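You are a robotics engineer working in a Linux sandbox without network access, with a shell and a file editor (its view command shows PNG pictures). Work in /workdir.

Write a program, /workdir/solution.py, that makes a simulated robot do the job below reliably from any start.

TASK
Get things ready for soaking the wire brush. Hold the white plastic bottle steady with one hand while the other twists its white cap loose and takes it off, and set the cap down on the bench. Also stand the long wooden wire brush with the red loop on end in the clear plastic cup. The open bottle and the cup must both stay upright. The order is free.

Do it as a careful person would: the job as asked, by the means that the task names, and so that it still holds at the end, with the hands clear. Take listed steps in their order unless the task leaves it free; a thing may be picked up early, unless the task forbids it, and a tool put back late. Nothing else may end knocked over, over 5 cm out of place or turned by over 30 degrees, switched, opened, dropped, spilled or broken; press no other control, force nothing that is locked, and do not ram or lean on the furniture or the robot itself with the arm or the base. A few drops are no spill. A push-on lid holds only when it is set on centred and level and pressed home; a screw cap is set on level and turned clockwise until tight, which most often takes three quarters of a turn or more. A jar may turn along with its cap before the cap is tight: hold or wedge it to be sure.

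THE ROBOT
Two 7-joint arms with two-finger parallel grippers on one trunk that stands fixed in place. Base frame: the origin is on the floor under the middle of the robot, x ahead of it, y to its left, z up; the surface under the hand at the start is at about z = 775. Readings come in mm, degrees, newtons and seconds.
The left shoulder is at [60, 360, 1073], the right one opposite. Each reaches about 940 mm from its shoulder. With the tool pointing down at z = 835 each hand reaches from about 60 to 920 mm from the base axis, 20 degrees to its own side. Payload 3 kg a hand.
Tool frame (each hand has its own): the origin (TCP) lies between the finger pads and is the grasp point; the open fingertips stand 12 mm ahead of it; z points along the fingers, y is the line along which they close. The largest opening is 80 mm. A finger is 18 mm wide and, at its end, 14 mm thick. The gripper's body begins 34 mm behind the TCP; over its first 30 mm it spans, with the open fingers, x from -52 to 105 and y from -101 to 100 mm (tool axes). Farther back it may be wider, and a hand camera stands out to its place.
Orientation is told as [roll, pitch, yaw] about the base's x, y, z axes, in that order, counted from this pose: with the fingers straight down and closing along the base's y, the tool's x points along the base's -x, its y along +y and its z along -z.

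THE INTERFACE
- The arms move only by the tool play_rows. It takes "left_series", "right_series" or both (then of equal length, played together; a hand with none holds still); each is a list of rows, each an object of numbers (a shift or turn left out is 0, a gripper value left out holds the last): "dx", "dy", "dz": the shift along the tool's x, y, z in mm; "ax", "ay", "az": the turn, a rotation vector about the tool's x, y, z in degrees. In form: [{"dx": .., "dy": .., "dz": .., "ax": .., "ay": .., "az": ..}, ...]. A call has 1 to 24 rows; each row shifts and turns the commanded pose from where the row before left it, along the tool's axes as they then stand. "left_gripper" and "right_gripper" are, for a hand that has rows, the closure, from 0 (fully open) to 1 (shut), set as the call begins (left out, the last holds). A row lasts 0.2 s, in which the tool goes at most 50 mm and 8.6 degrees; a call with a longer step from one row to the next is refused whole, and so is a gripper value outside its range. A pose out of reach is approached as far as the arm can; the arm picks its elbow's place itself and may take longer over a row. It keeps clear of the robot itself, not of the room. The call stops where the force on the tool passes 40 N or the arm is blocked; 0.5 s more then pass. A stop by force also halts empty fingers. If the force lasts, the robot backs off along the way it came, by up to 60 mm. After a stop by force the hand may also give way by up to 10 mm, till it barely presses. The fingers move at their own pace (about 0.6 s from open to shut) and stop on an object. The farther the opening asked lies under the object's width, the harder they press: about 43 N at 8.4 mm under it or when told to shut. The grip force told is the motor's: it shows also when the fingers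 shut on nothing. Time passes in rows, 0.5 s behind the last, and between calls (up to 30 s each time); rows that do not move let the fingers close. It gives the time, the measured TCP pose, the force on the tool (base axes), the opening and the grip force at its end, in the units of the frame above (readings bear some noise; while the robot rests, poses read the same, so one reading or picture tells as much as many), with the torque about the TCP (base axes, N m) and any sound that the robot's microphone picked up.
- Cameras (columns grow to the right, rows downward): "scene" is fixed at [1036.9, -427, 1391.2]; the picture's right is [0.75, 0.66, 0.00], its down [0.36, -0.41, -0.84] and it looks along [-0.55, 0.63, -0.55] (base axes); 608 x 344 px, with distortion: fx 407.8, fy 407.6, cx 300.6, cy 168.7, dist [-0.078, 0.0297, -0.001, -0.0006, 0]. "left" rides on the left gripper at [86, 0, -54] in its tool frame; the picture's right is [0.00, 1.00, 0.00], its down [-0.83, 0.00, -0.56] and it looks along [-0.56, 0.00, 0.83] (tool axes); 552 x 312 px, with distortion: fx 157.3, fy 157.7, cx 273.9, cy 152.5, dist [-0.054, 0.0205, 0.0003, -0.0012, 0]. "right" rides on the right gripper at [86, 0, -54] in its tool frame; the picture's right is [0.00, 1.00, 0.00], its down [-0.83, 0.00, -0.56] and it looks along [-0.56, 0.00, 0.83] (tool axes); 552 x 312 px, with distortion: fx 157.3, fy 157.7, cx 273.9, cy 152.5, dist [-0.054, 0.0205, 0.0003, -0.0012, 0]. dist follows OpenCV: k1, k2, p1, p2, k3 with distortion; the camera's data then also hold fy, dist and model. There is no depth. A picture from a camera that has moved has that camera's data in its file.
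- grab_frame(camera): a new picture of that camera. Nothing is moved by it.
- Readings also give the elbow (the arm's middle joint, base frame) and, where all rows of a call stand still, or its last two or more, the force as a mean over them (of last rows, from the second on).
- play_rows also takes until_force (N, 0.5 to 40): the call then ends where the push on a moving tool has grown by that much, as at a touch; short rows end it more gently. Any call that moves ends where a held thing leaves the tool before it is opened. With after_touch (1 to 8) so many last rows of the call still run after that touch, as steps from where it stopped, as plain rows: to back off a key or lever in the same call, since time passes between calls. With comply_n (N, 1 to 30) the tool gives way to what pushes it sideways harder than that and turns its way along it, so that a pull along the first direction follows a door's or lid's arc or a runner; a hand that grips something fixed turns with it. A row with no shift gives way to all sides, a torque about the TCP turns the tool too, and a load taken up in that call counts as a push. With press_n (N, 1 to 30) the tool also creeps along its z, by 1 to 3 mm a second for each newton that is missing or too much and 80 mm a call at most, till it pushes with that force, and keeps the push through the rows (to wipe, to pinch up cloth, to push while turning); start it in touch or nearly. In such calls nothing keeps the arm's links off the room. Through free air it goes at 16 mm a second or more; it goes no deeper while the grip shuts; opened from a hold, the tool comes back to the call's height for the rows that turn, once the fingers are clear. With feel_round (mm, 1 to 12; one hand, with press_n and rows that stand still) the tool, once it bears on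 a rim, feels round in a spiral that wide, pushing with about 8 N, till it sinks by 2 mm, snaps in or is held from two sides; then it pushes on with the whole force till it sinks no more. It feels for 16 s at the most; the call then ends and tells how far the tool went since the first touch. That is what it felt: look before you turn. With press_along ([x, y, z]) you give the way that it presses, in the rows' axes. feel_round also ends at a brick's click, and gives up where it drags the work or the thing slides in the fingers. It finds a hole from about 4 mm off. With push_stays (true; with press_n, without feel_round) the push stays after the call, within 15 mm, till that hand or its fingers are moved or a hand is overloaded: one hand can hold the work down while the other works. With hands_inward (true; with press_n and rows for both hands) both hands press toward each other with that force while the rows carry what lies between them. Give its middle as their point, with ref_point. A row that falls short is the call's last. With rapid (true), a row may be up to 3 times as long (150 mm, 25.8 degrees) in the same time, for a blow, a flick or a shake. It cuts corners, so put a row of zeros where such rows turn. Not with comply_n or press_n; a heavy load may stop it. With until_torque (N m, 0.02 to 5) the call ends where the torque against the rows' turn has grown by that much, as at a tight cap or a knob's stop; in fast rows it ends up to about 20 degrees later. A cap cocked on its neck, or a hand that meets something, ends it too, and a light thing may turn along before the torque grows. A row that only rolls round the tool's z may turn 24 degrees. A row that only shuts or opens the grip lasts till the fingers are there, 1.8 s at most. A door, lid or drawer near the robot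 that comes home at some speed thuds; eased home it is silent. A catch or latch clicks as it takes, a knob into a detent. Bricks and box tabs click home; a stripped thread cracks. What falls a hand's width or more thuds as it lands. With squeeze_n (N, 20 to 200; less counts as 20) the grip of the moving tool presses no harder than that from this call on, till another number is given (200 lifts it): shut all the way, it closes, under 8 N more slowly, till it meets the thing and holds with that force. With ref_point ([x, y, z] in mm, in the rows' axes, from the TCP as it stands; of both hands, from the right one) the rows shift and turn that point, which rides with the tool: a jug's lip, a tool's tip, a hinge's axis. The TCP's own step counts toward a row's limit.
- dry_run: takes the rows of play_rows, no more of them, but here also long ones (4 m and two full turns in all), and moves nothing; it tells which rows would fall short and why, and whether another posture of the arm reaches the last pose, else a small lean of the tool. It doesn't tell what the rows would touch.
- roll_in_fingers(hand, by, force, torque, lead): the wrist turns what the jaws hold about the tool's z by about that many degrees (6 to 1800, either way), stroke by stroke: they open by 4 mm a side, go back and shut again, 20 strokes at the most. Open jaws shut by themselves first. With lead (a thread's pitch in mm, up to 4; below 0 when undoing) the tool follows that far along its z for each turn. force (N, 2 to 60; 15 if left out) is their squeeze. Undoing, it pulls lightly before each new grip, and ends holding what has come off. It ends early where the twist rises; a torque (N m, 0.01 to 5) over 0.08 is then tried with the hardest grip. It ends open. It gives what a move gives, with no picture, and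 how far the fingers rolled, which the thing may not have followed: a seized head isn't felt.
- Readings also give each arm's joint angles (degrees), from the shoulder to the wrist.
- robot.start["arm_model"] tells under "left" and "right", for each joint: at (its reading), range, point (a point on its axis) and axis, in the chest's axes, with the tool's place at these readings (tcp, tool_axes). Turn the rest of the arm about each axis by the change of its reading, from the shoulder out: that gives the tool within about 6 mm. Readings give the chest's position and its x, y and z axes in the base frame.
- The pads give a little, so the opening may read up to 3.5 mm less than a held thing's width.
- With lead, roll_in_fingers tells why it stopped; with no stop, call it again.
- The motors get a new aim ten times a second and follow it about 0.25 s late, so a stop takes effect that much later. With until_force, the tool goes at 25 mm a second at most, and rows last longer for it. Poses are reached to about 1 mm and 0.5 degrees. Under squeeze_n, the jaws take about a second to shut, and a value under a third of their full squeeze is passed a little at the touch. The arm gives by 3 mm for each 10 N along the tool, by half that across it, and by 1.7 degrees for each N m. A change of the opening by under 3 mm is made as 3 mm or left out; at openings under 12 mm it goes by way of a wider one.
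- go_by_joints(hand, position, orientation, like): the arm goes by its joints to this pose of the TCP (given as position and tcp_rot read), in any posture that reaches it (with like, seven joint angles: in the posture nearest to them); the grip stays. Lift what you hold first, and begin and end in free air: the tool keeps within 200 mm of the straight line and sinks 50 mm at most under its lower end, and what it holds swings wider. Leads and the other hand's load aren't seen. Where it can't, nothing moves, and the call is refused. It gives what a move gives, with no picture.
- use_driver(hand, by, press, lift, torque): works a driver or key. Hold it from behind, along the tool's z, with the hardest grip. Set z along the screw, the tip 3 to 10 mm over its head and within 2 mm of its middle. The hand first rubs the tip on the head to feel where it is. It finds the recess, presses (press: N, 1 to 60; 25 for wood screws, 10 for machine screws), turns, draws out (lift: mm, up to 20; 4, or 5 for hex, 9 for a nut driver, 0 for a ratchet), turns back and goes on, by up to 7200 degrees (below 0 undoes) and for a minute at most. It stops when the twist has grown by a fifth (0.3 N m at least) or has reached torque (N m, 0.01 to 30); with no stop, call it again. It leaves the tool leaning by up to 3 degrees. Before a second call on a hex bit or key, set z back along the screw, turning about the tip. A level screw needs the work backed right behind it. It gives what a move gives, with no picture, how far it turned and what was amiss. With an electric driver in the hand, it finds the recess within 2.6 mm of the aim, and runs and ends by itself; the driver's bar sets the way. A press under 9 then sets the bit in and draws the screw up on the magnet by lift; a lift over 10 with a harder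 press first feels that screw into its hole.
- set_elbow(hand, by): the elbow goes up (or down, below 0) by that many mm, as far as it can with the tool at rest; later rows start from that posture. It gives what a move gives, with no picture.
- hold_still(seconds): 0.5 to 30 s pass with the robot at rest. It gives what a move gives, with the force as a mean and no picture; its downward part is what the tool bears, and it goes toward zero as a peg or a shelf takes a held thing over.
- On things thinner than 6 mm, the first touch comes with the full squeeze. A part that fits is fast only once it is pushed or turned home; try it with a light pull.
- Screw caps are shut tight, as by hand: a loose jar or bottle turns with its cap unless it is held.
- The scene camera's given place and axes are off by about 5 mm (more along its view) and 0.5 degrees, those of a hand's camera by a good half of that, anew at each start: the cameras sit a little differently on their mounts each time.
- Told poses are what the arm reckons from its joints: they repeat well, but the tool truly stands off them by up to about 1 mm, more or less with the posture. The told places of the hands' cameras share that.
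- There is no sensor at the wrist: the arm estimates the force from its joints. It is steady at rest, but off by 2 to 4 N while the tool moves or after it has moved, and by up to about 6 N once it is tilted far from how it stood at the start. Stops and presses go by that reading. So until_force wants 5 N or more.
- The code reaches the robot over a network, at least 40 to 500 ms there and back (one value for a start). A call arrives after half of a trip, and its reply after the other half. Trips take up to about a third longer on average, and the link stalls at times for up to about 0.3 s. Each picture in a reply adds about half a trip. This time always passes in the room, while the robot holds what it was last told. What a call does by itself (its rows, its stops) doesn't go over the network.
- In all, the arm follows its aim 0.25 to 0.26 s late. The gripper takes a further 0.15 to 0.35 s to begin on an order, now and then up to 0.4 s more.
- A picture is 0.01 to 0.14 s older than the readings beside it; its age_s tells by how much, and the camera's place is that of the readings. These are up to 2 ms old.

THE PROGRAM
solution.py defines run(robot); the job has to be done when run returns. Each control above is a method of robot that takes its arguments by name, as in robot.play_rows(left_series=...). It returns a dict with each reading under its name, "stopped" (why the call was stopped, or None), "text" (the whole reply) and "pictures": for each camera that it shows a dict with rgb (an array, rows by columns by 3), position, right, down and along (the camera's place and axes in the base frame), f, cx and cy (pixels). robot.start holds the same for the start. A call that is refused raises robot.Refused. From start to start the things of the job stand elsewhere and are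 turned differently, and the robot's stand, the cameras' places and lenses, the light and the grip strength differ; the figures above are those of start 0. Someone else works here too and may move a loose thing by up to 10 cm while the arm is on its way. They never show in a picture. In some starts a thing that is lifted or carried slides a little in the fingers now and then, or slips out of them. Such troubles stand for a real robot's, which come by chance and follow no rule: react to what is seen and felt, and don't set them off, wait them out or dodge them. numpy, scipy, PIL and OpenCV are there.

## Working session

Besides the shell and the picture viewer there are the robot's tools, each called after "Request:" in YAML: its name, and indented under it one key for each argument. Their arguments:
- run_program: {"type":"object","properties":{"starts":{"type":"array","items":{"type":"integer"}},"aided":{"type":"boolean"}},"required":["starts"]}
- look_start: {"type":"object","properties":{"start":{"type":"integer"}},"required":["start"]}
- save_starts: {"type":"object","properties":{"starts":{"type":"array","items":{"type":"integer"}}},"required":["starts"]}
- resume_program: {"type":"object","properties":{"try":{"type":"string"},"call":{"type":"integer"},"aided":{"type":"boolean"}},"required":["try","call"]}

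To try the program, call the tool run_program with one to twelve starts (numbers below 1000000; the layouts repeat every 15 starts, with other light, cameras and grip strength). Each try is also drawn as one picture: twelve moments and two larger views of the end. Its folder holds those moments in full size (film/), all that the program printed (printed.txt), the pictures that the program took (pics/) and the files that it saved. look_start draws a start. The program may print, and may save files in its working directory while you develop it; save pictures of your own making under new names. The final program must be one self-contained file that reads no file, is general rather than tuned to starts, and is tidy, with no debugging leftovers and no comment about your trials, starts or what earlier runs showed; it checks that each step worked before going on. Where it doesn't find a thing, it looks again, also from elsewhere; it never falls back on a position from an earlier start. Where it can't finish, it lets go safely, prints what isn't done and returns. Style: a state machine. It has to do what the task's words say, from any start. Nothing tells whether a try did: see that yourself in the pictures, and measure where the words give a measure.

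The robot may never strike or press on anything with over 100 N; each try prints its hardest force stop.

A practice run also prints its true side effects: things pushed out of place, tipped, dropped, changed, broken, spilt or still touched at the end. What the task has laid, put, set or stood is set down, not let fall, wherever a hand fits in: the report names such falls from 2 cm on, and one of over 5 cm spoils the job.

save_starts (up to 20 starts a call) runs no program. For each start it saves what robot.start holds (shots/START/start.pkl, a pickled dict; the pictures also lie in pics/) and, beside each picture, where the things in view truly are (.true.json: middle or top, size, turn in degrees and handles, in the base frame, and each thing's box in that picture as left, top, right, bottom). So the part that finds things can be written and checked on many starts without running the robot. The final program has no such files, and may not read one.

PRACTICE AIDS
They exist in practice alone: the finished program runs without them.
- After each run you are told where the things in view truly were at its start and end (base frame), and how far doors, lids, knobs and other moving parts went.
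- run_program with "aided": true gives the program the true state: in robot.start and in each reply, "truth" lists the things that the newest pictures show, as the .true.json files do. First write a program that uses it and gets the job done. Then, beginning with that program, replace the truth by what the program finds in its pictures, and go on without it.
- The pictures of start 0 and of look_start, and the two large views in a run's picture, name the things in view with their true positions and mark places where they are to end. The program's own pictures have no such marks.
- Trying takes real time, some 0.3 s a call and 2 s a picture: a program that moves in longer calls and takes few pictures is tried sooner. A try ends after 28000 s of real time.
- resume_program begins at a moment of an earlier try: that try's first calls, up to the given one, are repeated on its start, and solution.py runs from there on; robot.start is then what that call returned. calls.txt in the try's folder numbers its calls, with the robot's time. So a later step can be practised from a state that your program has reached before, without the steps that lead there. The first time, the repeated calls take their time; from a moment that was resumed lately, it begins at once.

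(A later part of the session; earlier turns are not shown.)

View /workdir/tmp/m0.png

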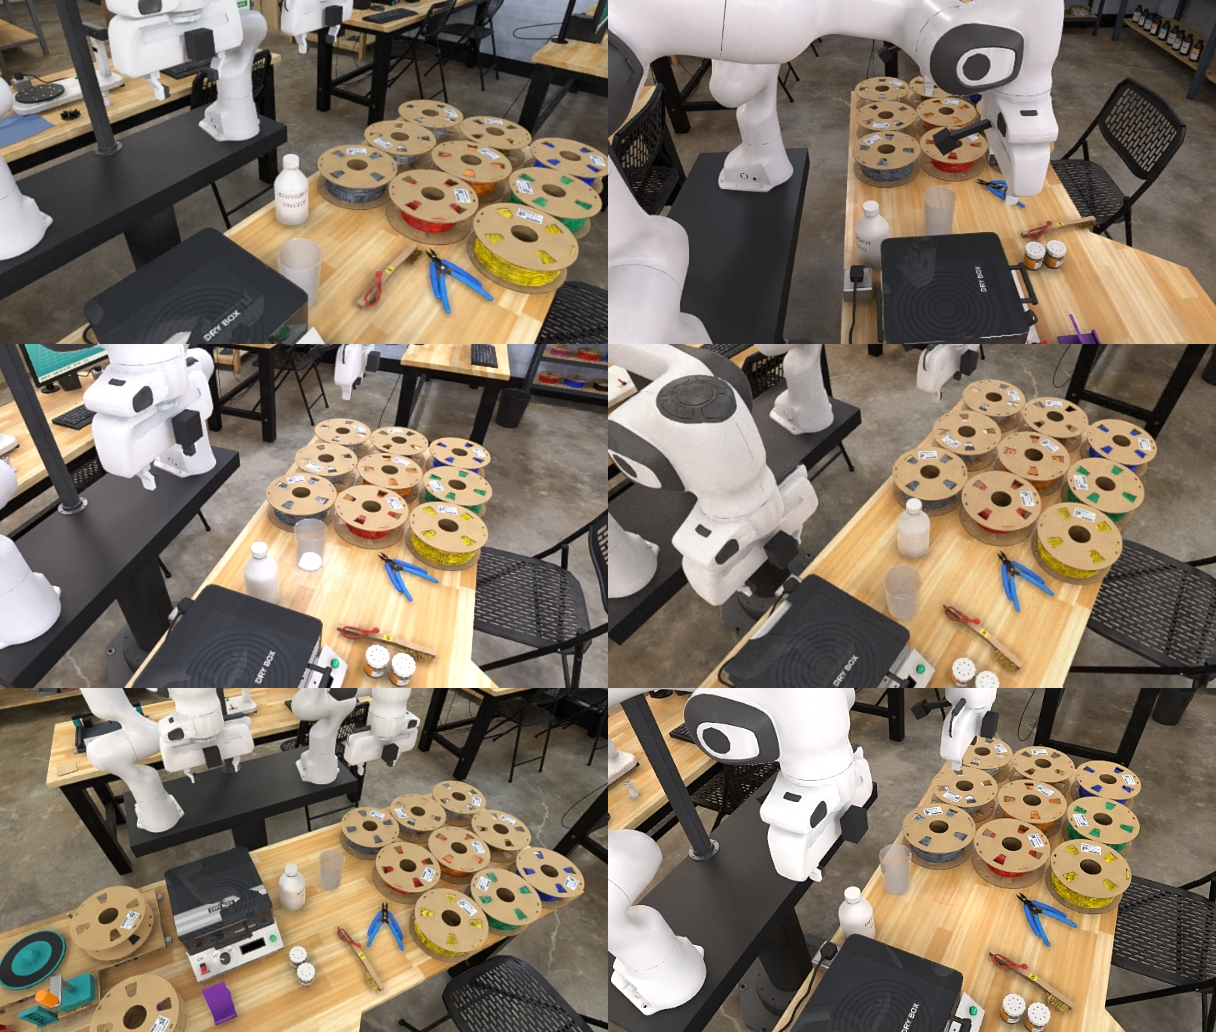

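View /workdir/tmp/m6.png

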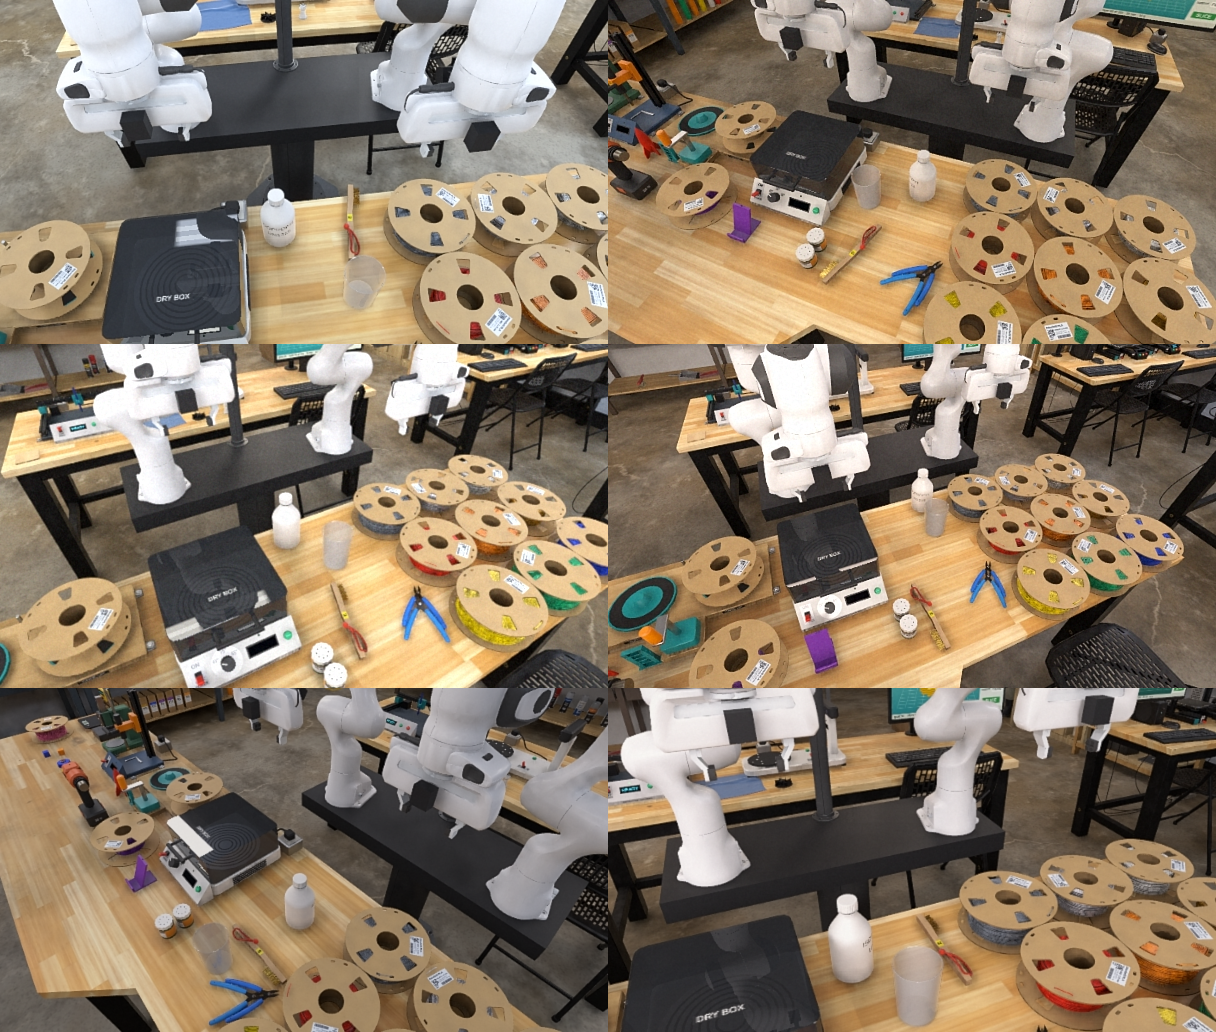

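View /workdir/tmp/m12.png

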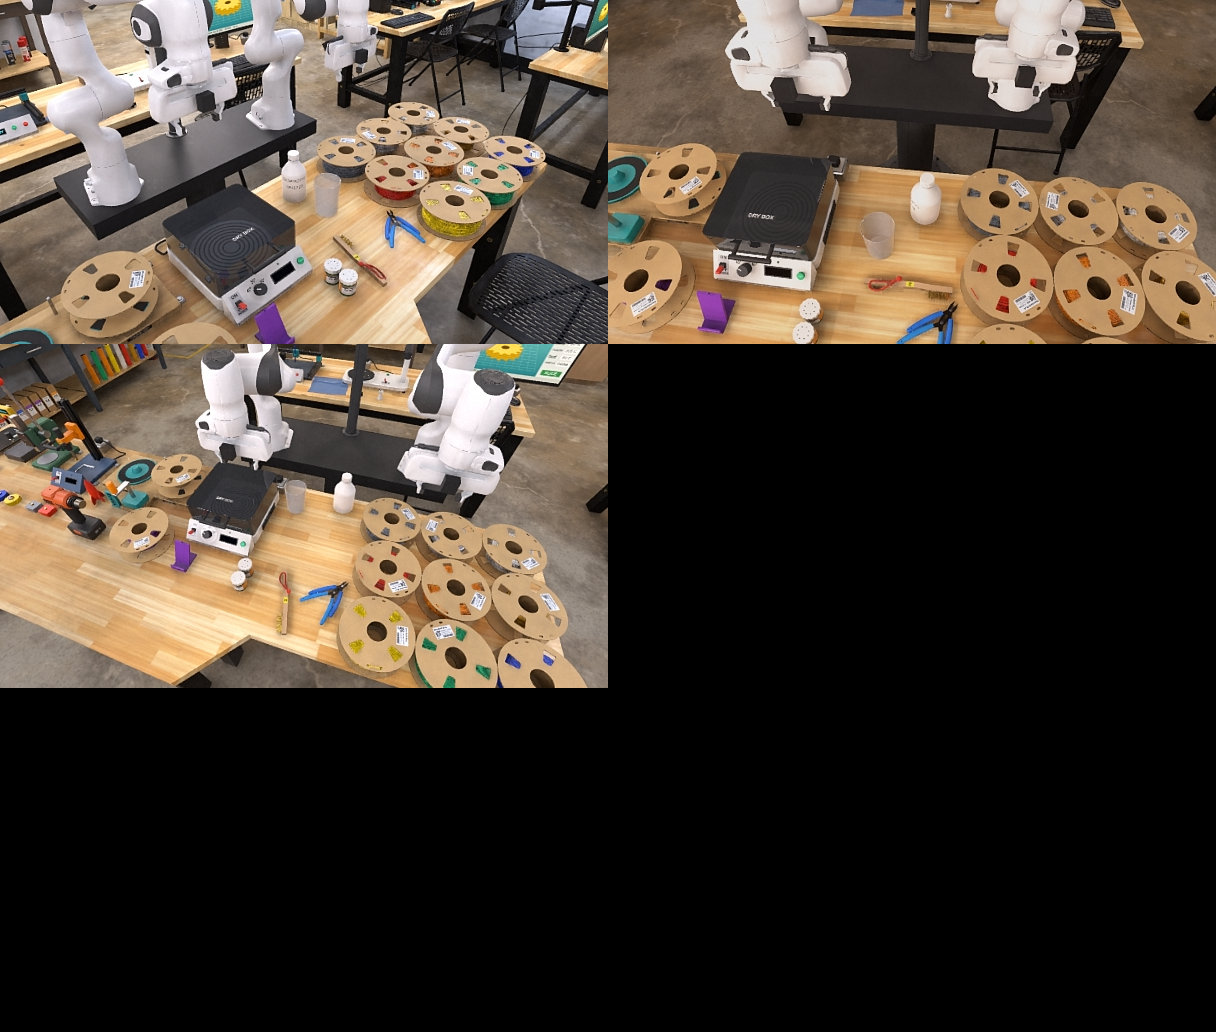

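```bash
cd /workdir; mkdir -p dev; cat > dev/base.py <<'E'
import numpy as np, cv2, pickle
from scipy.spatial.transform import Rotation as Rot
R0=np.diag([-1.,1,-1])
def rpy2R(r): return Rot.from_euler('xyz',r,degrees=True).as_matrix()@R0
def R2rpy(R): return Rot.from_matrix(R@R0.T).as_euler('xyz',degrees=True)
def rz(a): return Rot.from_euler('z',a,degrees=True).as_matrix()
def ry(a): return Rot.from_euler('y',a,degrees=True).as_matrix()
def rx(a): return Rot.from_euler('x',a,degrees=True).as_matrix()
class B:
    def __init__(s,robot):
        s.r=robot; s.last=robot.start; s.truth={}
        s.note(robot.start); s.n=0
    def note(s,r):
        if 'left_position' in r: s.last=r
        for t in r.get('truth',[]) or []: s.truth[t['name']]=t
        return r
    def pose(s,h): return np.array(s.last[h+'_position'],float),rpy2R(s.last[h+'_tcp_rot'])
    def move(s,h,p,R=None,step=40,ang=8,grip=None,**kw):
        p0,Ra=s.pose(h)
        if R is None: R=Ra
        p=np.array(p,float)
        rv=Rot.from_matrix(Ra.T@R).as_rotvec()
        n=int(max(1,np.ceil(np.linalg.norm(p-p0)/step),np.ceil(np.degrees(np.linalg.norm(rv))/ang)))
        rows=[]
        for i in range(n):
            Ri=Ra@Rot.from_rotvec(rv*i/n).as_matrix()
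            d=Ri.T@(p-p0)/n; a=np.degrees(rv)/n
            rows.append(dict(dx=d[0],dy=d[1],dz=d[2],ax=a[0],ay=a[1],az=a[2]))
        rows=[{k:float(v) for k,v in r.items()} for r in rows]
        for i in range(0,n,24):
            k=dict(kw); k[h+'_series']=rows[i:i+24]
            if grip is not None: k[h+'_gripper']=grip
            r=s.note(s.r.play_rows(**k))
            if r['stopped']: print('STOP',r['stopped']); break
        q,Rq=s.pose(h)
        print(h,'to',np.round(p,1),'err',np.round(q-p,1),np.round(np.degrees(Rot.from_matrix(R.T@Rq).magnitude()),2),s.last[h+'_joint angles'],'pics',list(r.get('pictures',{})))
        return r
    def shot(s,c,name=None):
        r=s.note(s.r.grab_frame(camera=c))
        pic=r['pictures'][c]
        s.n+=1
        pickle.dump(dict(pic=pic,truth=dict(s.truth),cam=c,read={k:v for k,v in s.last.items() if k not in('pictures','truth')}),open(f'shot_{s.n:02d}_{name or c}.pkl','wb'))
        return pic
E
cat > dev/p1.py <<'E'
def run(robot):
    b=B(robot)
    print(b.truth.keys())
    bo=np.array(b.truth['isopropyl bottle']['centre']); br=np.array(b.truth['brass brush']['centre']); cu=np.array(b.truth['rinse cup']['centre'])
    r=b.move('left',[450,400,1150],R0)
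    print(r['text']); print(r.keys())
    r=robot.grab_frame(camera='scene'); print(r['text']); print(r.keys())
    b.move('right',[br[0],br[1],1050],R0); b.shot('right')
    b.move('right',[br[0],br[1],870],R0); b.shot('right')
    b.move('right',[br[0],br[1],870],rz(60)@R0); b.shot('right')
    b.move('right',[br[0]+20,br[1],830],R0); b.shot('right')
    b.move('right',[br[0],br[1],1050],R0)
    b.move('right',[cu[0],cu[1],1000],R0); b.shot('right')
    b.move('right',[cu[0],cu[1],940],R0); b.shot('right')
    b.move('right',[cu[0],cu[1],1050],R0)
    b.move('right',[bo[0],bo[1],1050],R0); b.shot('right')
    b.move('right',[bo[0],bo[1],970],R0); b.shot('right')
    b.move('right',[bo[0],bo[1],1100],R0)
    b.move('right',[500,-300,1150],R0)
    R=ry(-65)@R0
    r=robot.dry_run(left_series=[dict(dz=100,ay=-65)]); print(r)
    b.move('left',[bo[0]-130,bo[1],1050],R)
    b.move('left',[bo[0]-130,bo[1],900],R); b.shot('left'); b.shot('scene')
    b.move('left',[bo[0]-80,bo[1],860],ry(-75)@R0); b.shot('left'); b.shot('scene')
    r=robot.hold_still(seconds=0.5); print(r['text'])
E
cat dev/base.py dev/p1.py > solution.py
```

```text
(no output)
```

Request:
run_program:
  starts: [0]
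  aided: true

```text
start 0: the program ran to its end; ended at 25 s after 31 calls; force stops 0; side effects: none; picture: runs/002_start0/film.png
truly, at the start (base frame, mm): isopropyl bottle middle [530.0, 115.0, 854.0], turned 54.0 degrees; brass brush middle [803.0, 104.0, 786.0], turned 0.0 degrees; rinse cup middle [698.0, -48.0, 830.0], turned -15.0 degrees; isopropyl bottle cap middle [530.0, 115.0, 928.0], turned 54.0 degrees; filament dryer plug middle [490.0, -140.0, 830.0], turned -6.0 degrees; filament dryer lid middle [670.0, -240.0, 888.0], turned to -0.0 degrees (shut 0.0, open 100.0); grey filament spool middle [572.0, 314.0, 808.0], turned -10.0 degrees; silver filament spool middle [580.0, 516.0, 808.0], turned -57.0 degrees; filament dryer middle [685.0, -240.0, 808.0], turned 90.0 degrees; filament dryer cord middle [490.0, -287.0, 790.0]
truly, at the end (base frame, mm): isopropyl bottle middle [530.0, 115.0, 854.0], turned 54.0 degrees; brass brush middle [803.0, 104.0, 786.0], turned 0.0 degrees; rinse cup middle [698.0, -48.0, 830.0], turned -15.0 degrees; isopropyl bottle cap middle [530.0, 115.0, 928.0], turned 54.0 degrees; grey filament spool middle [572.0, 314.0, 808.0], turned -10.0 degrees; filament dryer plug middle [490.0, -140.0, 830.0], turned -6.0 degrees; filament dryer lid middle [670.0, -240.0, 888.0], turned to -0.0 degrees (shut 0.0, open 100.0); filament dryer cord middle [490.0, -287.0, 790.0]; red filament spool middle [773.0, 326.0, 808.0], turned -12.0 degrees; filament dryer middle [685.0, -240.0, 808.0], turned 90.0 degrees; empty spool middle [600.0, -534.0, 836.0], turned 10.0 degrees; silver filament spool middle [580.0, 516.0, 808.0], turned -57.0 degrees; winder take up turntable middle [600.0,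 -534.0, 800.0], turned to -0.0 degrees (shut 0.0, open 360.0); flush cutters handle middle [876.0, 152.0, 780.0], turned to -0.0 degrees (shut 0.0, open 19.0)
truly, parts that move: filament dryer lid turns from 0 (shut) to 100 (open) degrees: -0 at the start, -0 to -0 on the way, -0 at the end; filament dryer start button slides from 0 (shut) to 4 (open) mm: -0 at the start, -0 to -0 on the way, -0 at the end; flush cutters handle turns from 0 (shut) to 19 (open) degrees: -0 at the start, -0 to -0 on the way, -0 at the end; flush cutters handle turns from 0 (shut) to 19 (open) degrees: -0 at the start, -0 to -0 on the way, -0 at the end; flush cutters handle turns from 0 (shut) to 19 (open) degrees: -0 at the start, -0 to -0 on the way, -0 at the end; winder take up turntable turns from 0 (shut) to 360 (open) degrees: -0 at the start, -0 to -0 on the way, -0 at the end
87.0]], 'moves': 'turns', 'axis': [0.0, -1.0, 0.0], 'pivot': [534.0, -240.0, 827.0], 'now': -0.0, 'shut_open': [0.0, 100.0]}, {'name': 'filament dryer plug', 'centre': [490.0, -140.0, 830.0], 'size': [28.0, 32.0, 26.0], 'yaw': -6.0, 'tilt': 0, 'foot_top_z': [817.0, 843.0]}, {'name': 'filament dryer cord', 'centre': [490.0, -287.0, 790.0], 'corners': [[488.0, -164.0, 832.0], [473.0, -362.0, 778.0], [520.0, -360.0, 782.0], [488.0, -164.0, 832.0]], 'top_z': 832.0}, {'name': 'isopropyl bottle cap', 'centre': [530.0, 115.0, 928.0], 'size': [34.0, 34.0, 16.0], 'yaw': 54.0, 'tilt': 0, 'foot_top_z': [920.0, 936.0]}, {'name': 'grey filament spool', 'centre': [572.0, 314.0, 808.0], 'size': [200.0, 200.0, 66.0], 'yaw': -10.0, 'tilt': 0, 'foot_top_z': [775.0, 841.0]}, {'name': 'silver filament spool', 'centre': [580.0, 516.0, 808.0], 'size': [200.0, 200.0, 66.0], 'yaw': -57.0, 'tilt': 0, 'foot_top_z': [775.0, 841.0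]}, {'name': 'filament dryer', 'centre': [685.0, -240.0, 808.0], 'size': [250.0, 311.0, 66.0], 'yaw': 90.0, 'tilt': 0, 'foot_top_z': [775.0, 841.0]}, {'name': 'empty spool', 'centre': [600.0, -534.0, 836.0], 'size': [200.0, 200.0, 66.0], 'yaw': 10.0, 'tilt': 0, 'foot_top_z': [803.0, 869.0]}, {'name': 'winder take up turntable', 'centre': [600.0, -534.0, 800.0], 'moves': 'turns', 'axis': [0.0, 0.0, 1.0], 'pivot': [600.0, -534.0, 795.0], 'now': -0.0, 'shut_open': [0.0, 360.0]}], 'pictures': {}}
left to [ 400.  115. 1050.] err [ 0.7 -0.2  0.3] 0.25 [-16.9, -56.3, 80.6, 171.4, 33.4, -9.3, 38.6] pics []
left to [400. 115. 900.] err [-0.6  0.4 -0.2] 0.25 [-45.4, -59.4, 119.9, 167.6, 35.8, -29.7, 60.2] pics []
left to [450. 115. 860.] err [-0.4 -0.9 -0.2] 0.51 [-52.2, -82.8, 125.8, 158.4, 33.0, -32.6, 78.1] pics []
clock: 25.0
left_position: [449.6, 114.2, 859.8]
left_tcp_rot: [0.5, -74.6, -0.8]
left_contact_force: [0.5, 1.3, -2.5]
left_mean force: [0.44, 1.29, -2.42]
left_moment: [0.09, -0.52, -0.02]
left_finger_gap: 80.0
left_grasp_force: 0.1
left_joint angles: [-52.2, -82.8, 125.8, 158.4, 32.9, -32.7, 78.0]
left_elbow: [-83.1, 66.0, 1064.9]
right_position: [500.5, -299.8, 1150.3]
right_tcp_rot: [0.0, 0.1, -0.1]
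right_contact_force: [0.6, -0.2, 0.5]
right_mean force: [0.6, -0.14, 0.5]
right_moment: [-0.06, 0.14, -0.17]
right_finger_gap: 80.0
right_grasp_force: 0.1
right_joint angles: [23.4, -21.2, -13.6, 128.6, -5.1, 72.2, 12.3]
right_elbow: [31.0, -394.1, 1397.0]
chest position: [-0.0, 0.0, 1072.9]
chest axes: [[1.0, 0.0, 0.0], [0.0, 1.0, 0.0], [0.0, 0.0, 1.0]]
```

```bash
cd /workdir; ls -R runs/002_start0 | head -70; cut -c1-400 runs/002_start0/printed.txt | grep -v '^left_\|^right_\|^chest'; head -c 1500 runs/002_start0/calls.txt; grep -o "'stopped.\{900\}" runs/002_start0/printed.txt | head -2
```

```text
runs/002_start0:
calls.txt
film
film.png
pics
printed.txt
shot_01_right.pkl
shot_02_right.pkl
shot_03_right.pkl
shot_04_right.pkl
shot_05_right.pkl
shot_06_right.pkl
shot_07_right.pkl
shot_08_right.pkl
shot_09_left.pkl
shot_10_scene.pkl
shot_11_left.pkl
shot_12_scene.pkl
solution.py

runs/002_start0/film:
00_0s.png
01_2s.png
02_2s.png
03_7s.png
04_13s.png
05_13s.png
06_18s.png
07_18s.png
08_23s.png
09_24s.png
10_24s.png
11_25s.png

runs/002_start0/pics:
000_left.json
000_left.png
000_right.json
000_right.png
000_scene.json
000_scene.png
002_scene.json
002_scene.png
004_right.json
004_right.png
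006_right.json
006_right.png
008_right.json
008_right.png
011_right.json
011_right.png
014_right.json
014_right.png
016_right.json
016_right.png
020_right.json
020_right.png
022_right.json
022_right.png
029_left.json
029_left.png
030_scene.json
030_scene.png
032_left.json
032_left.png
033_scene.json
033_scene.png
dict_keys(['isopropyl bottle', 'brass brush', 'rinse cup', 'isopropyl bottle cap', 'filament dryer plug', 'filament dryer lid', 'grey filament spool', 'silver filament spool', 'filament dryer', 'filament dryer cord'])
left to [ 450.  400. 1150.] err [ 0.4 -0.1  0. ] 0.14 [-1.3, -30.2, -3.8, 136.7, -1.9, 73.4, -4.2] pics []
clock: 1.4
left joints allow a turn about the tool's z of: [260.0, -180.0]
dict_keys(['stopped', 'text', 'clock', 'left_position', 'left_tcp_rot', 'left_contact_force', 'left_moment', 'left_finger_gap', 'left_grasp_force', 'left_joint angles', 'left_elbow', 'right_position', 'right_tcp_rot', 'right_contact_force', 'right_moment', 'right_finger_gap', 'right_grasp_force', 'right_joint angles', 'right_elbow', "left joints allow a turn about the tool's z of", 'chest position
taken
dict_keys(['stopped', 'text', 'taken', 'truth', 'pictures'])
right to [ 803.  104. 1050.] err [-83.5 -62.2  36.5] 0.0 [29.5, 55.6, 5.8, 30.4, -4.8, 94.1, 32.4] pics []
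right to [803. 104. 870.] err [-80.2 -59.9 206.8] 0.1 [29.8, 58.8, 5.7, 26.0, -4.9, 95.2, 32.3] pics []
right to [803. 104. 870.] err [-75.8 -56.6 188.2] 55.2 [29.9, 60.8, 5.9, 25.2, -5.1, 94.0, 27.6] pics []
right to [823. 104. 830.] err [-93.1 -54.8 217.5] 4.71 [29.8, 61.0, 5.7, 26.5, -5.0, 92.4, 27.6] pics []
right to [ 803.  104. 1050.] err [-73.  -54.8  -2.9] 4.71 [29.8, 61.0, 5.7, 26.5, -5.0, 92.4, 27.6] pics []
right to [ 698.  -48. 1000.] err [0.1 0.5 0.3] 0.37 [26.9, 32.3, -1.2, 83.0, 0.9, 64.4, 25.5] pics []
right to [698. -48. 940.] err [-0.6 -0.8 -0.9] 0.3 [26.9, 36.1, -1.1, 85.8, 0.7, 58.4, 25.6] pics []
right to [ 698.  -48. 1050.] err [0.9 0.4 1.2] 0.17 [26.8, 30.9, -0.9, 77.5, 0.4, 71.7, 25.8] pics []
right to [ 530.  115. 1050.] err [ 0.2  1.2 -0.8] 0.37 [41.3, 22.2, 4.9, 91.6, -2.2, 66.0, 46.9] pics []
right to [530. 115. 970.] err [ 0.3 -0.3  0.5] 0.14 [41.0, 26.4, 4.9, 96.9, -2.5, 56.8, 46.9] pics []
right to [ 530.  115. 1100.] err [-0.1 -0.7 -0.7] 0.14 [40.7, 20.7, 5.5, 86.4, -2.0, 73.1, 46.5] pics []
right to [ 500. -300. 1150.] err [ 0.6 -0.3 -0.2] 0.22 [23.4, -21.3, -13.8, 128.7, -5.0, 72.1, 12.0] pics []
{'stopped': None, 'text': 'every row is in reach', 'every row is in reach': '', 'truth': [{'name': 'isopropyl bottle', 'centre': [530.0, 115.0, 854.0], 'size': [76.0, 76.0, 158.0], 'yaw': 54.0, 'tilt': 0, 'foot_top_z': [775.0, 933.0]}, {'name': 'brass brush', 'centre': [803.0, 104.0, 786.0], 'size': [41.0, 208.0, 22.0], 'yaw': 0.0, 'tilt': 0, 'foot_top_z': [775.0, 796.0]}, {'name': 'rinse cup', 'c
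left to [ 400.  115. 1050.] err [ 0.7 -0.2  0.3] 0.25 [-16.9, -56.3, 80.6, 171.4, 33.4, -9.3, 38.6] pics []
left to [400. 115. 900.] err [-0.6  0.4 -0.2] 0.25 [-45.4, -59.4, 119.9, 167.6, 35.8, -29.7, 60.2] pics []
left to [450. 115. 860.] err [-0.4 -0.9 -0.2] 0.51 [-52.2, -82.8, 125.8, 158.4, 33.0, -32.6, 78.1] pics []
clock: 25.0
1 1.4 s play_rows
2 1.5 s grab_frame
3 4.1 s play_rows
4 4.2 s grab_frame
5 5.0 s play_rows
6 5.0 s grab_frame
7 6.0 s play_rows
8 6.0 s grab_frame
9 6.8 s play_rows
10 6.8 s grab_frame
11 7.6 s play_rows
12 9.1 s play_rows
13 9.2 s grab_frame
14 10.2 s play_rows
15 10.2 s grab_frame
16 11.4 s play_rows
17 13.1 s play_rows
18 13.2 s grab_frame
19 14.2 s play_rows
20 14.2 s grab_frame
21 15.6 s play_rows
22 18.3 s play_rows
23 18.4 s dry_run
24 21.1 s play_rows
25 22.6 s play_rows
26 22.6 s grab_frame
27 22.7 s grab_frame
28 23.9 s play_rows
29 23.9 s grab_frame
30 24.0 s grab_frame
31 25.0 s hold_still
'stopped': None, 'text': 'every row is in reach', 'every row is in reach': '', 'truth': [{'name': 'isopropyl bottle', 'centre': [530.0, 115.0, 854.0], 'size': [76.0, 76.0, 158.0], 'yaw': 54.0, 'tilt': 0, 'foot_top_z': [775.0, 933.0]}, {'name': 'brass brush', 'centre': [803.0, 104.0, 786.0], 'size': [41.0, 208.0, 22.0], 'yaw': 0.0, 'tilt': 0, 'foot_top_z': [775.0, 796.0]}, {'name': 'rinse cup', 'centre': [698.0, -48.0, 830.0], 'size': [80.0, 78.0, 110.0], 'yaw': -15.0, 'tilt': 0, 'foot_top_z': [775.0, 885.0]}, {'name': 'filament dryer lid', 'centre': [670.0, -240.0, 888.0], 'handles': [[819.0, -240.0, 887.0]], 'moves': 'turns', 'axis': [0.0, -1.0, 0.0], 'pivot': [534.0, -240.0, 827.0], 'now': -0.0, 'shut_open': [0.0, 100.0]}, {'name': 'filament dryer plug', 'centre': [490.0, -140.0, 830.0], 'size': [28.0, 32.0, 26.0], 'yaw': -6.0, 'tilt': 0, 'foot_top_z':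 [817.0, 843.0]}, {'name': 'filament dryer
```

View /workdir/runs/002_start0/film.png

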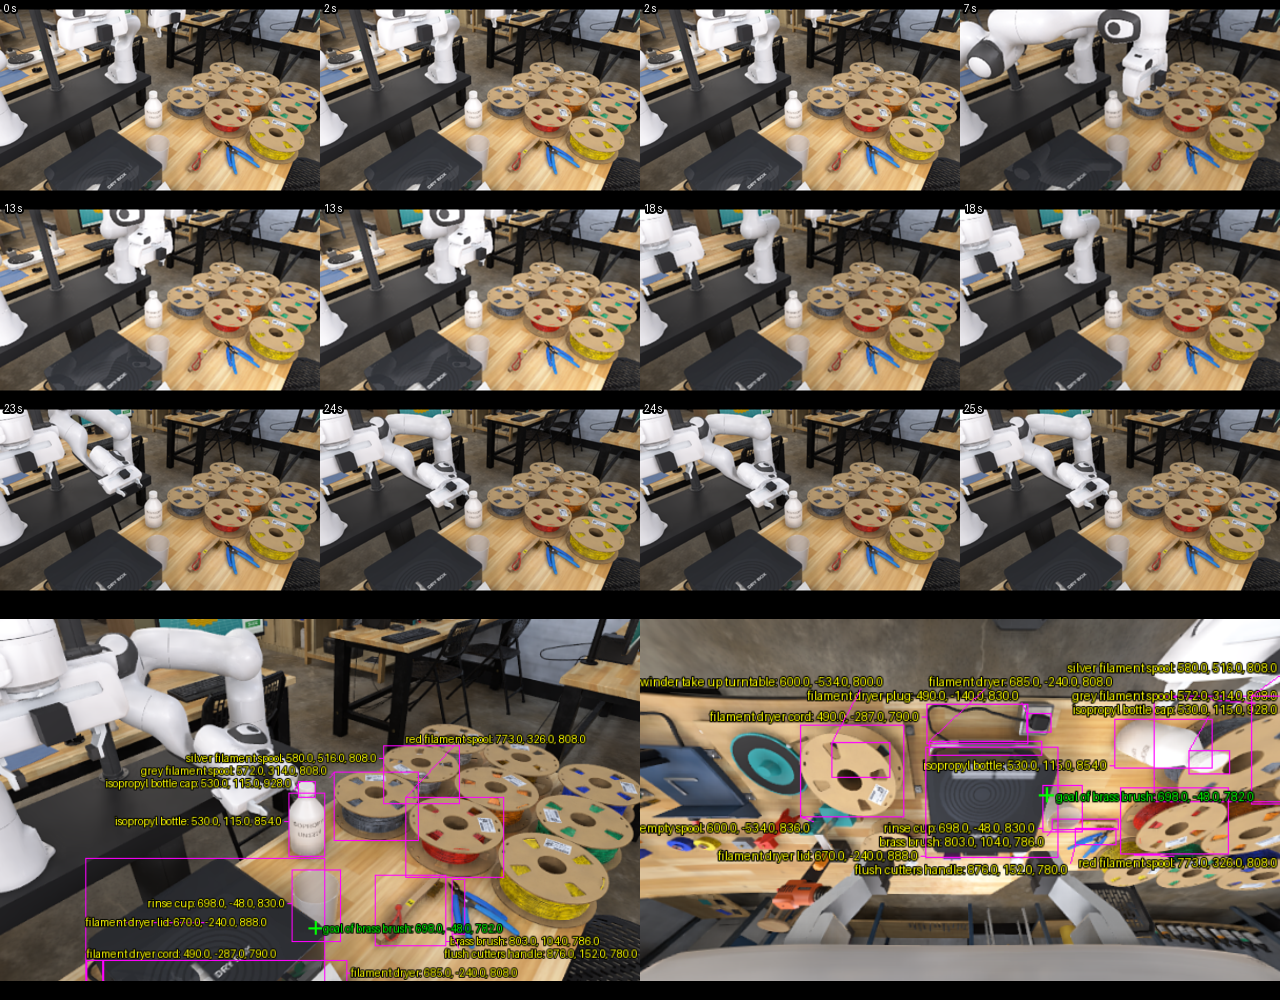

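```bash
cd /workdir; cat > dev/mont.py <<'E'
import sys,cv2,numpy as np
# usage: mont.py out cols scale files...
out,cols,sc=sys.argv[1],int(sys.argv[2]),float(sys.argv[3])
ims=[]
for f in sys.argv[4:]:
    im=cv2.resize(cv2.imread(f),None,fx=sc,fy=sc,interpolation=cv2.INTER_CUBIC)
    cv2.putText(im,'/'.join(f.split('/')[-3::2]),(4,14),0,0.45,(0,255,255),1); ims.append(im)
H=max(i.shape[0] for i in ims);W=max(i.shape[1] for i in ims)
ims=[cv2.copyMakeBorder(i,0,H-i.shape[0],0,W-i.shape[1],0) for i in ims]
while len(ims)%cols: ims.append(np.zeros_like(ims[0]))
cv2.imwrite(out,np.vstack([np.hstack(ims[i:i+cols]) for i in range(0,len(ims),cols)]))
E
P=runs/002_start0/pics; python3 dev/mont.py tmp/a.png 2 1.5 $P/014_right.png $P/016_right.png $P/020_right.png $P/022_right.png $P/029_left.png $P/032_left.png
```

```text
(no output)
```

View /workdir/tmp/a.png

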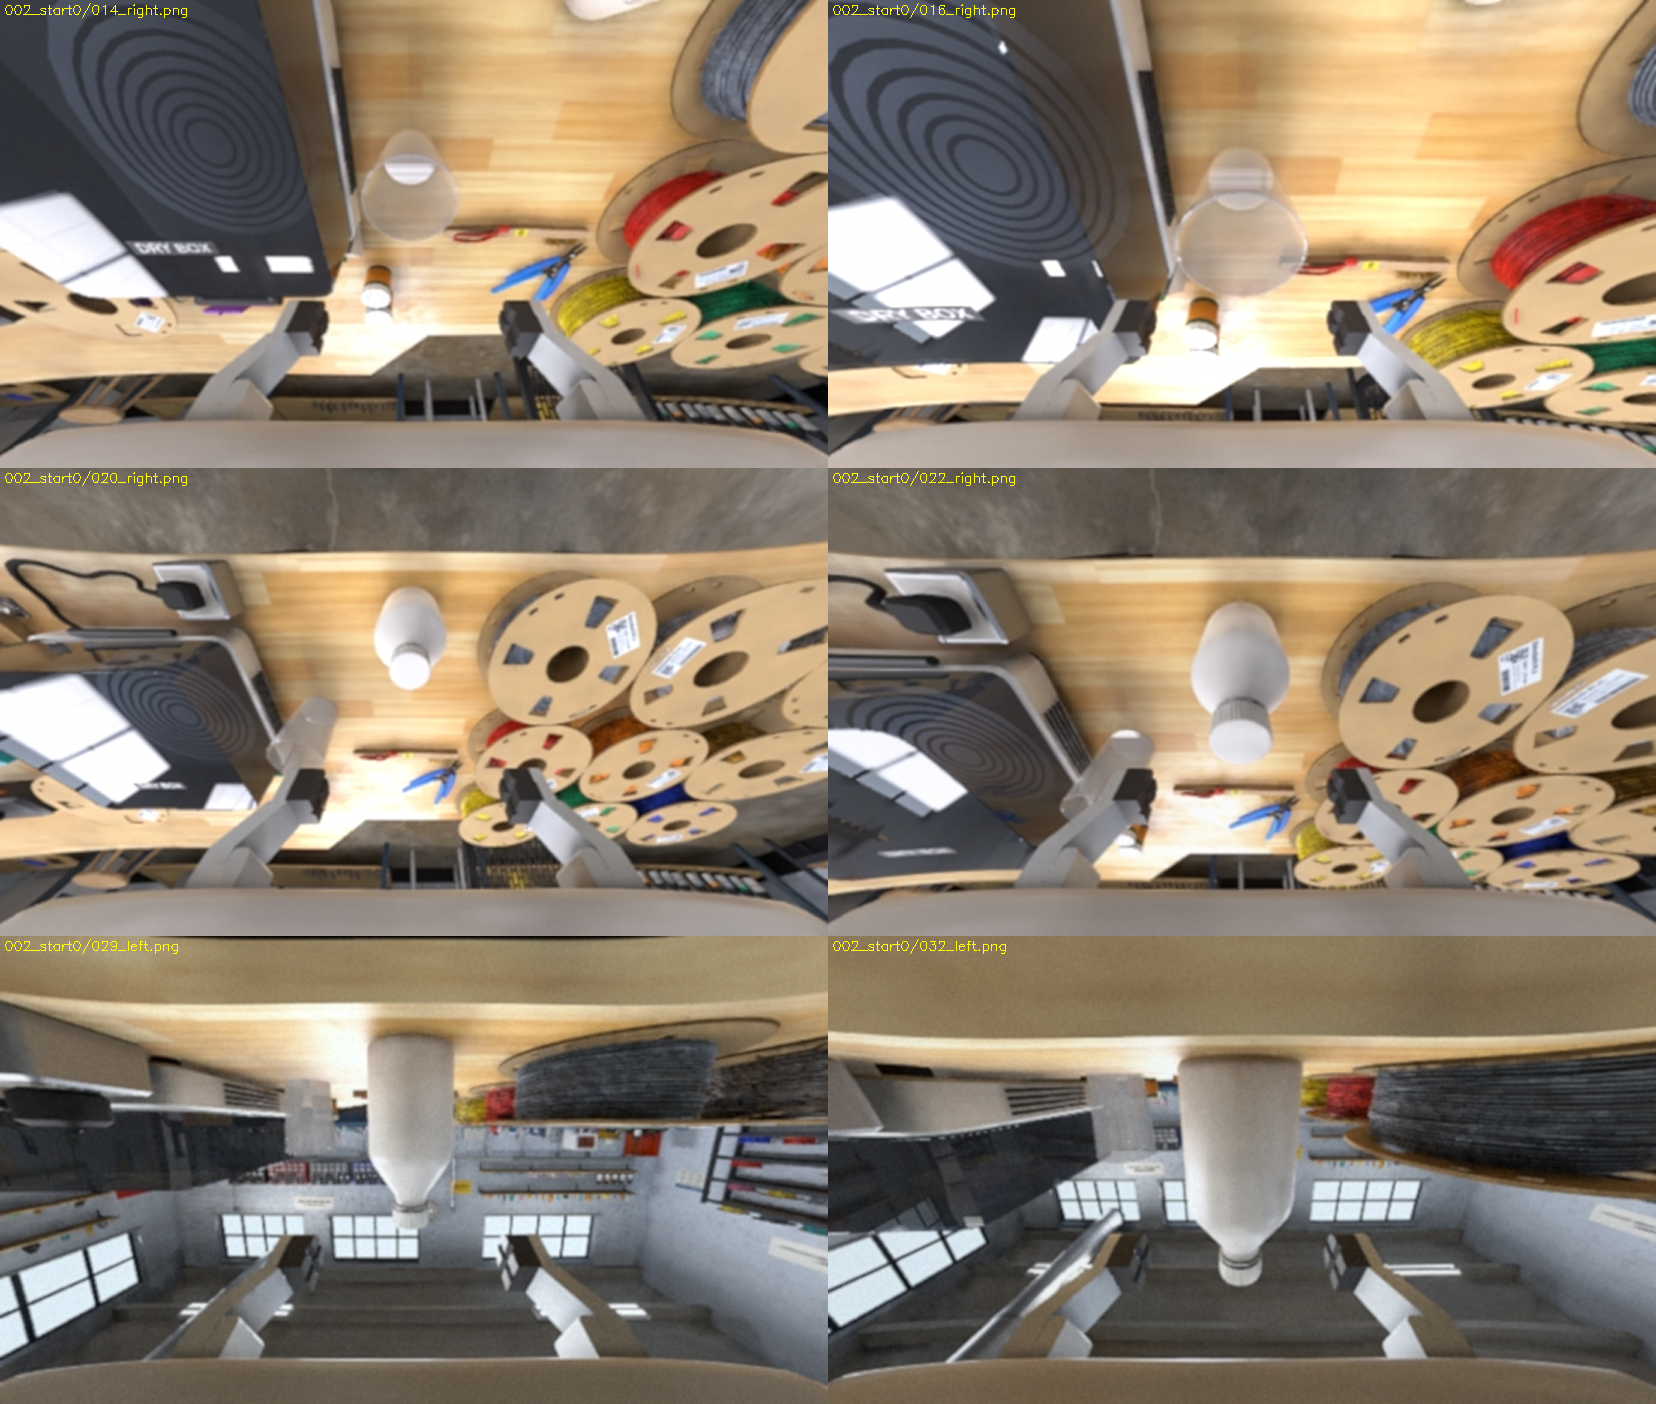

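```bash
cd /workdir; cat > dev/cam.py <<'E'
import numpy as np, cv2, pickle, json
class Cam:
    def __init__(s,p):
        s.rgb=p['rgb']; s.o=np.array(p['position'],float)
        M=np.array([p['right'],p['down'],p['along']],float)
        u,_,vt=np.linalg.svd(M); s.M=u@vt
        s.fx=p['f']; s.fy=p.get('fy',p['f']); s.cx=p['cx']; s.cy=p['cy']; s.d=np.array(p.get('dist',[0]*5),float)
        s.K=np.array([[s.fx,0,s.cx],[0,s.fy,s.cy],[0,0,1]])
    def proj(s,P):
        q=(np.asarray(P,float)-s.o)@s.M.T
        z=np.maximum(q[...,2],1e-3); x=q[...,0]/z; y=q[...,1]/z
        r2=x*x+y*y; k1,k2,p1,p2,k3=s.d
        g=1+r2*(k1+r2*(k2+r2*k3))
        return np.stack([s.fx*(x*g+2*p1*x*y+p2*(r2+2*x*x))+s.cx, s.fy*(y*g+p1*(r2+2*y*y)+2*p2*x*y)+s.cy],-1)
    def ray(s,uv):
        uv=np.asarray(uv,float); n=cv2.undistortPointsIter(uv.reshape(-1,1,2),s.K,s.d,None,None,(3,40,1e-6)).reshape(-1,2)
        d=np.c_[n,np.ones(len(n))]@s.M
        return (d/np.linalg.norm(d,axis=1,keepdims=True)).reshape(uv.shape[:-1]+(3,))
    def hit(s,uv,z):
        d=s.ray(uv); return s.o+d*((z-s.o[2])/d[...,2])[...,None]
    def plane(s,o,u,v,nu,nv,res):
        a,b=np.meshgrid(np.arange(nu)*res,np.arange(nv)*res)
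        P=np.array(o,float)+a[...,None]*np.array(u)+b[...,None]*np.array(v)
        uv=s.proj(P).astype(np.float32)
        return cv2.remap(s.rgb,uv[...,0],uv[...,1],cv2.INTER_CUBIC)
def load(f):
    d=pickle.load(open(f,'rb')); return Cam(d['pic']),d
def save(f,rgb): cv2.imwrite(f,np.ascontiguousarray(rgb[...,::-1]))
E
cat > tmp/prof.py <<'E'
import sys; sys.path.insert(0,'dev')
from cam import *
outs=[]
for f,name in [('09_left','isopropyl bottle'),('11_left','isopropyl bottle'),('10_scene','isopropyl bottle'),('10_scene','rinse cup')]:
    c,d=load(f'runs/002_start0/shot_{f}.pkl')
    b=np.array(d['truth'][name]['centre'],float)
    v=b-c.o; v[2]=0; v/=np.linalg.norm(v); u=np.array([v[1],-v[0],0])
    res=.25
    im=c.plane([b[0]-50*u[0],b[1]-50*u[1],950],u,[0,0,-1],400,760,res).copy()
    for z in range(770,950,10):
        y=int((950-z)/res); cv2.line(im,(0,y),(20,y),(255,0,0),1); cv2.putText(im,str(z),(22,y+4),0,.4,(255,0,0))
    for r in range(-40,41,10):
        x=int((r+50)/res)
        for y in range(0,760,40): cv2.circle(im,(x,y),1,(0,0,255),-1)
    outs.append(im)
save('tmp/a.png',np.hstack(outs))
E
python3 tmp/prof.py
```

```text
(no output)
```

View /workdir/tmp/a.png

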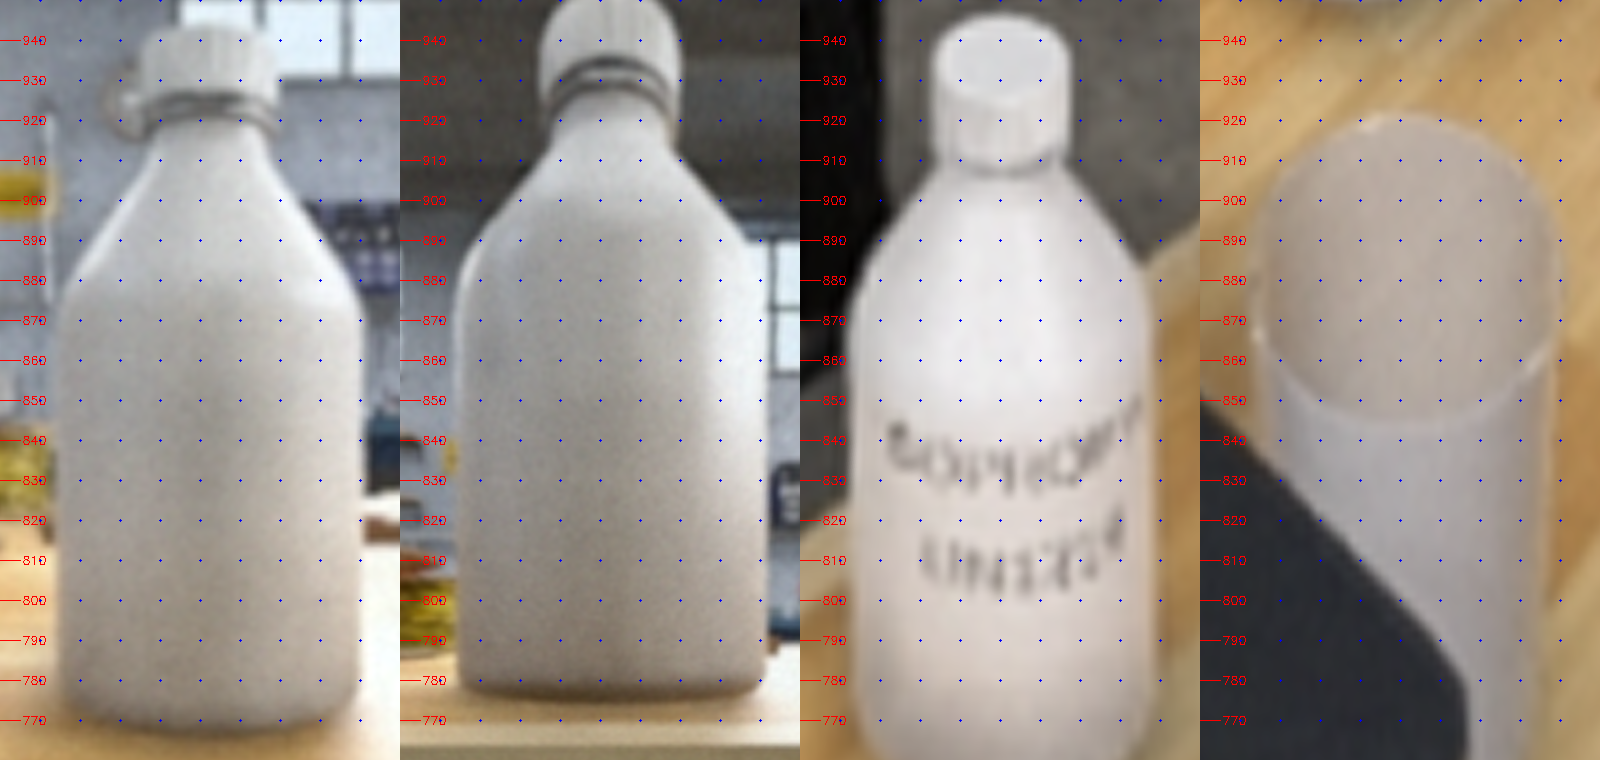

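```bash
cd /workdir; cat >> dev/base.py <<'E'
    def joints(s,h,p,R,like=None):
        kw=dict(hand=h,position=[float(x) for x in p],orientation=[float(x) for x in R2rpy(R)])
        if like is not None: kw['like']=[float(x) for x in like]
        try: r=s.note(s.r.go_by_joints(**kw))
        except s.r.Refused as e:
            print('refused',e); return None
        q,Rq=s.pose(h)
        print(h,'joints to',np.round(p,1),'err',np.round(q-p,1),np.round(np.degrees(Rot.from_matrix(R.T@Rq).magnitude()),2),s.last[h+'_joint angles'],r['stopped'],r['clock'])
        return r
def frame(z,x):
    z=np.array(z,float); z/=np.linalg.norm(z); x=np.array(x,float); x-=z*(x@z); x/=np.linalg.norm(x)
    return np.c_[x,np.cross(z,x),z]
E
cat > dev/p1.py <<'E'
def run(robot):
    b=B(robot)
    br=np.array(b.truth['brass brush']['centre'])
    b.move('right',[500,-300,1150],R0)
    b.move('left',[br[0]-20,br[1],1000],ry(-20)@R0); b.shot('left')
    b.move('left',[br[0]+30,br[1],880],ry(-15)@R0); b.shot('left')
    b.move('left',[br[0]+30,br[1]-20,880],ry(-15)@rz(-60)@R0); b.shot('left')
    b.move('left',[br[0]+20,br[1]-20,880],ry(-15)@R0)
    b.move('left',[br[0]+30,br[1]-10,830],ry(-10)@R0); b.shot('left')
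    b.move('left',[br[0]-20,br[1],1000],ry(-20)@R0)
    b.move('left',[br[0]-30,br[1],1000],ry(-20)@rz(170)@R0); b.shot('left')
    b.move('left',[br[0]-40,br[1],900],ry(-20)@rz(170)@R0); b.shot('left')
    b.move('left',[br[0]-30,br[1],1050],ry(-20)@rz(170)@R0)
    b.move('left',[500,350,1150],R0)
    c=robot.start['pictures']['scene']
    o,r,d,a=[np.array(c[k]) for k in('position','right','down','along')]
    P=o+480*a+70*d
    for x in (r,-r,a,-a):
        b.joints('right',P,frame(d,x)); b.shot('scene')
    b.joints('right',P+60*r,frame(r,d)); b.shot('scene')
    b.joints('right',P+60*r,frame(r,a)); b.shot('scene')
    b.note(robot.play_rows(right_series=[{}],right_gripper=0.55)); b.shot('scene'); b.shot('right')
E
cat dev/base.py dev/p1.py > solution.py
```

```text
(no output)
```

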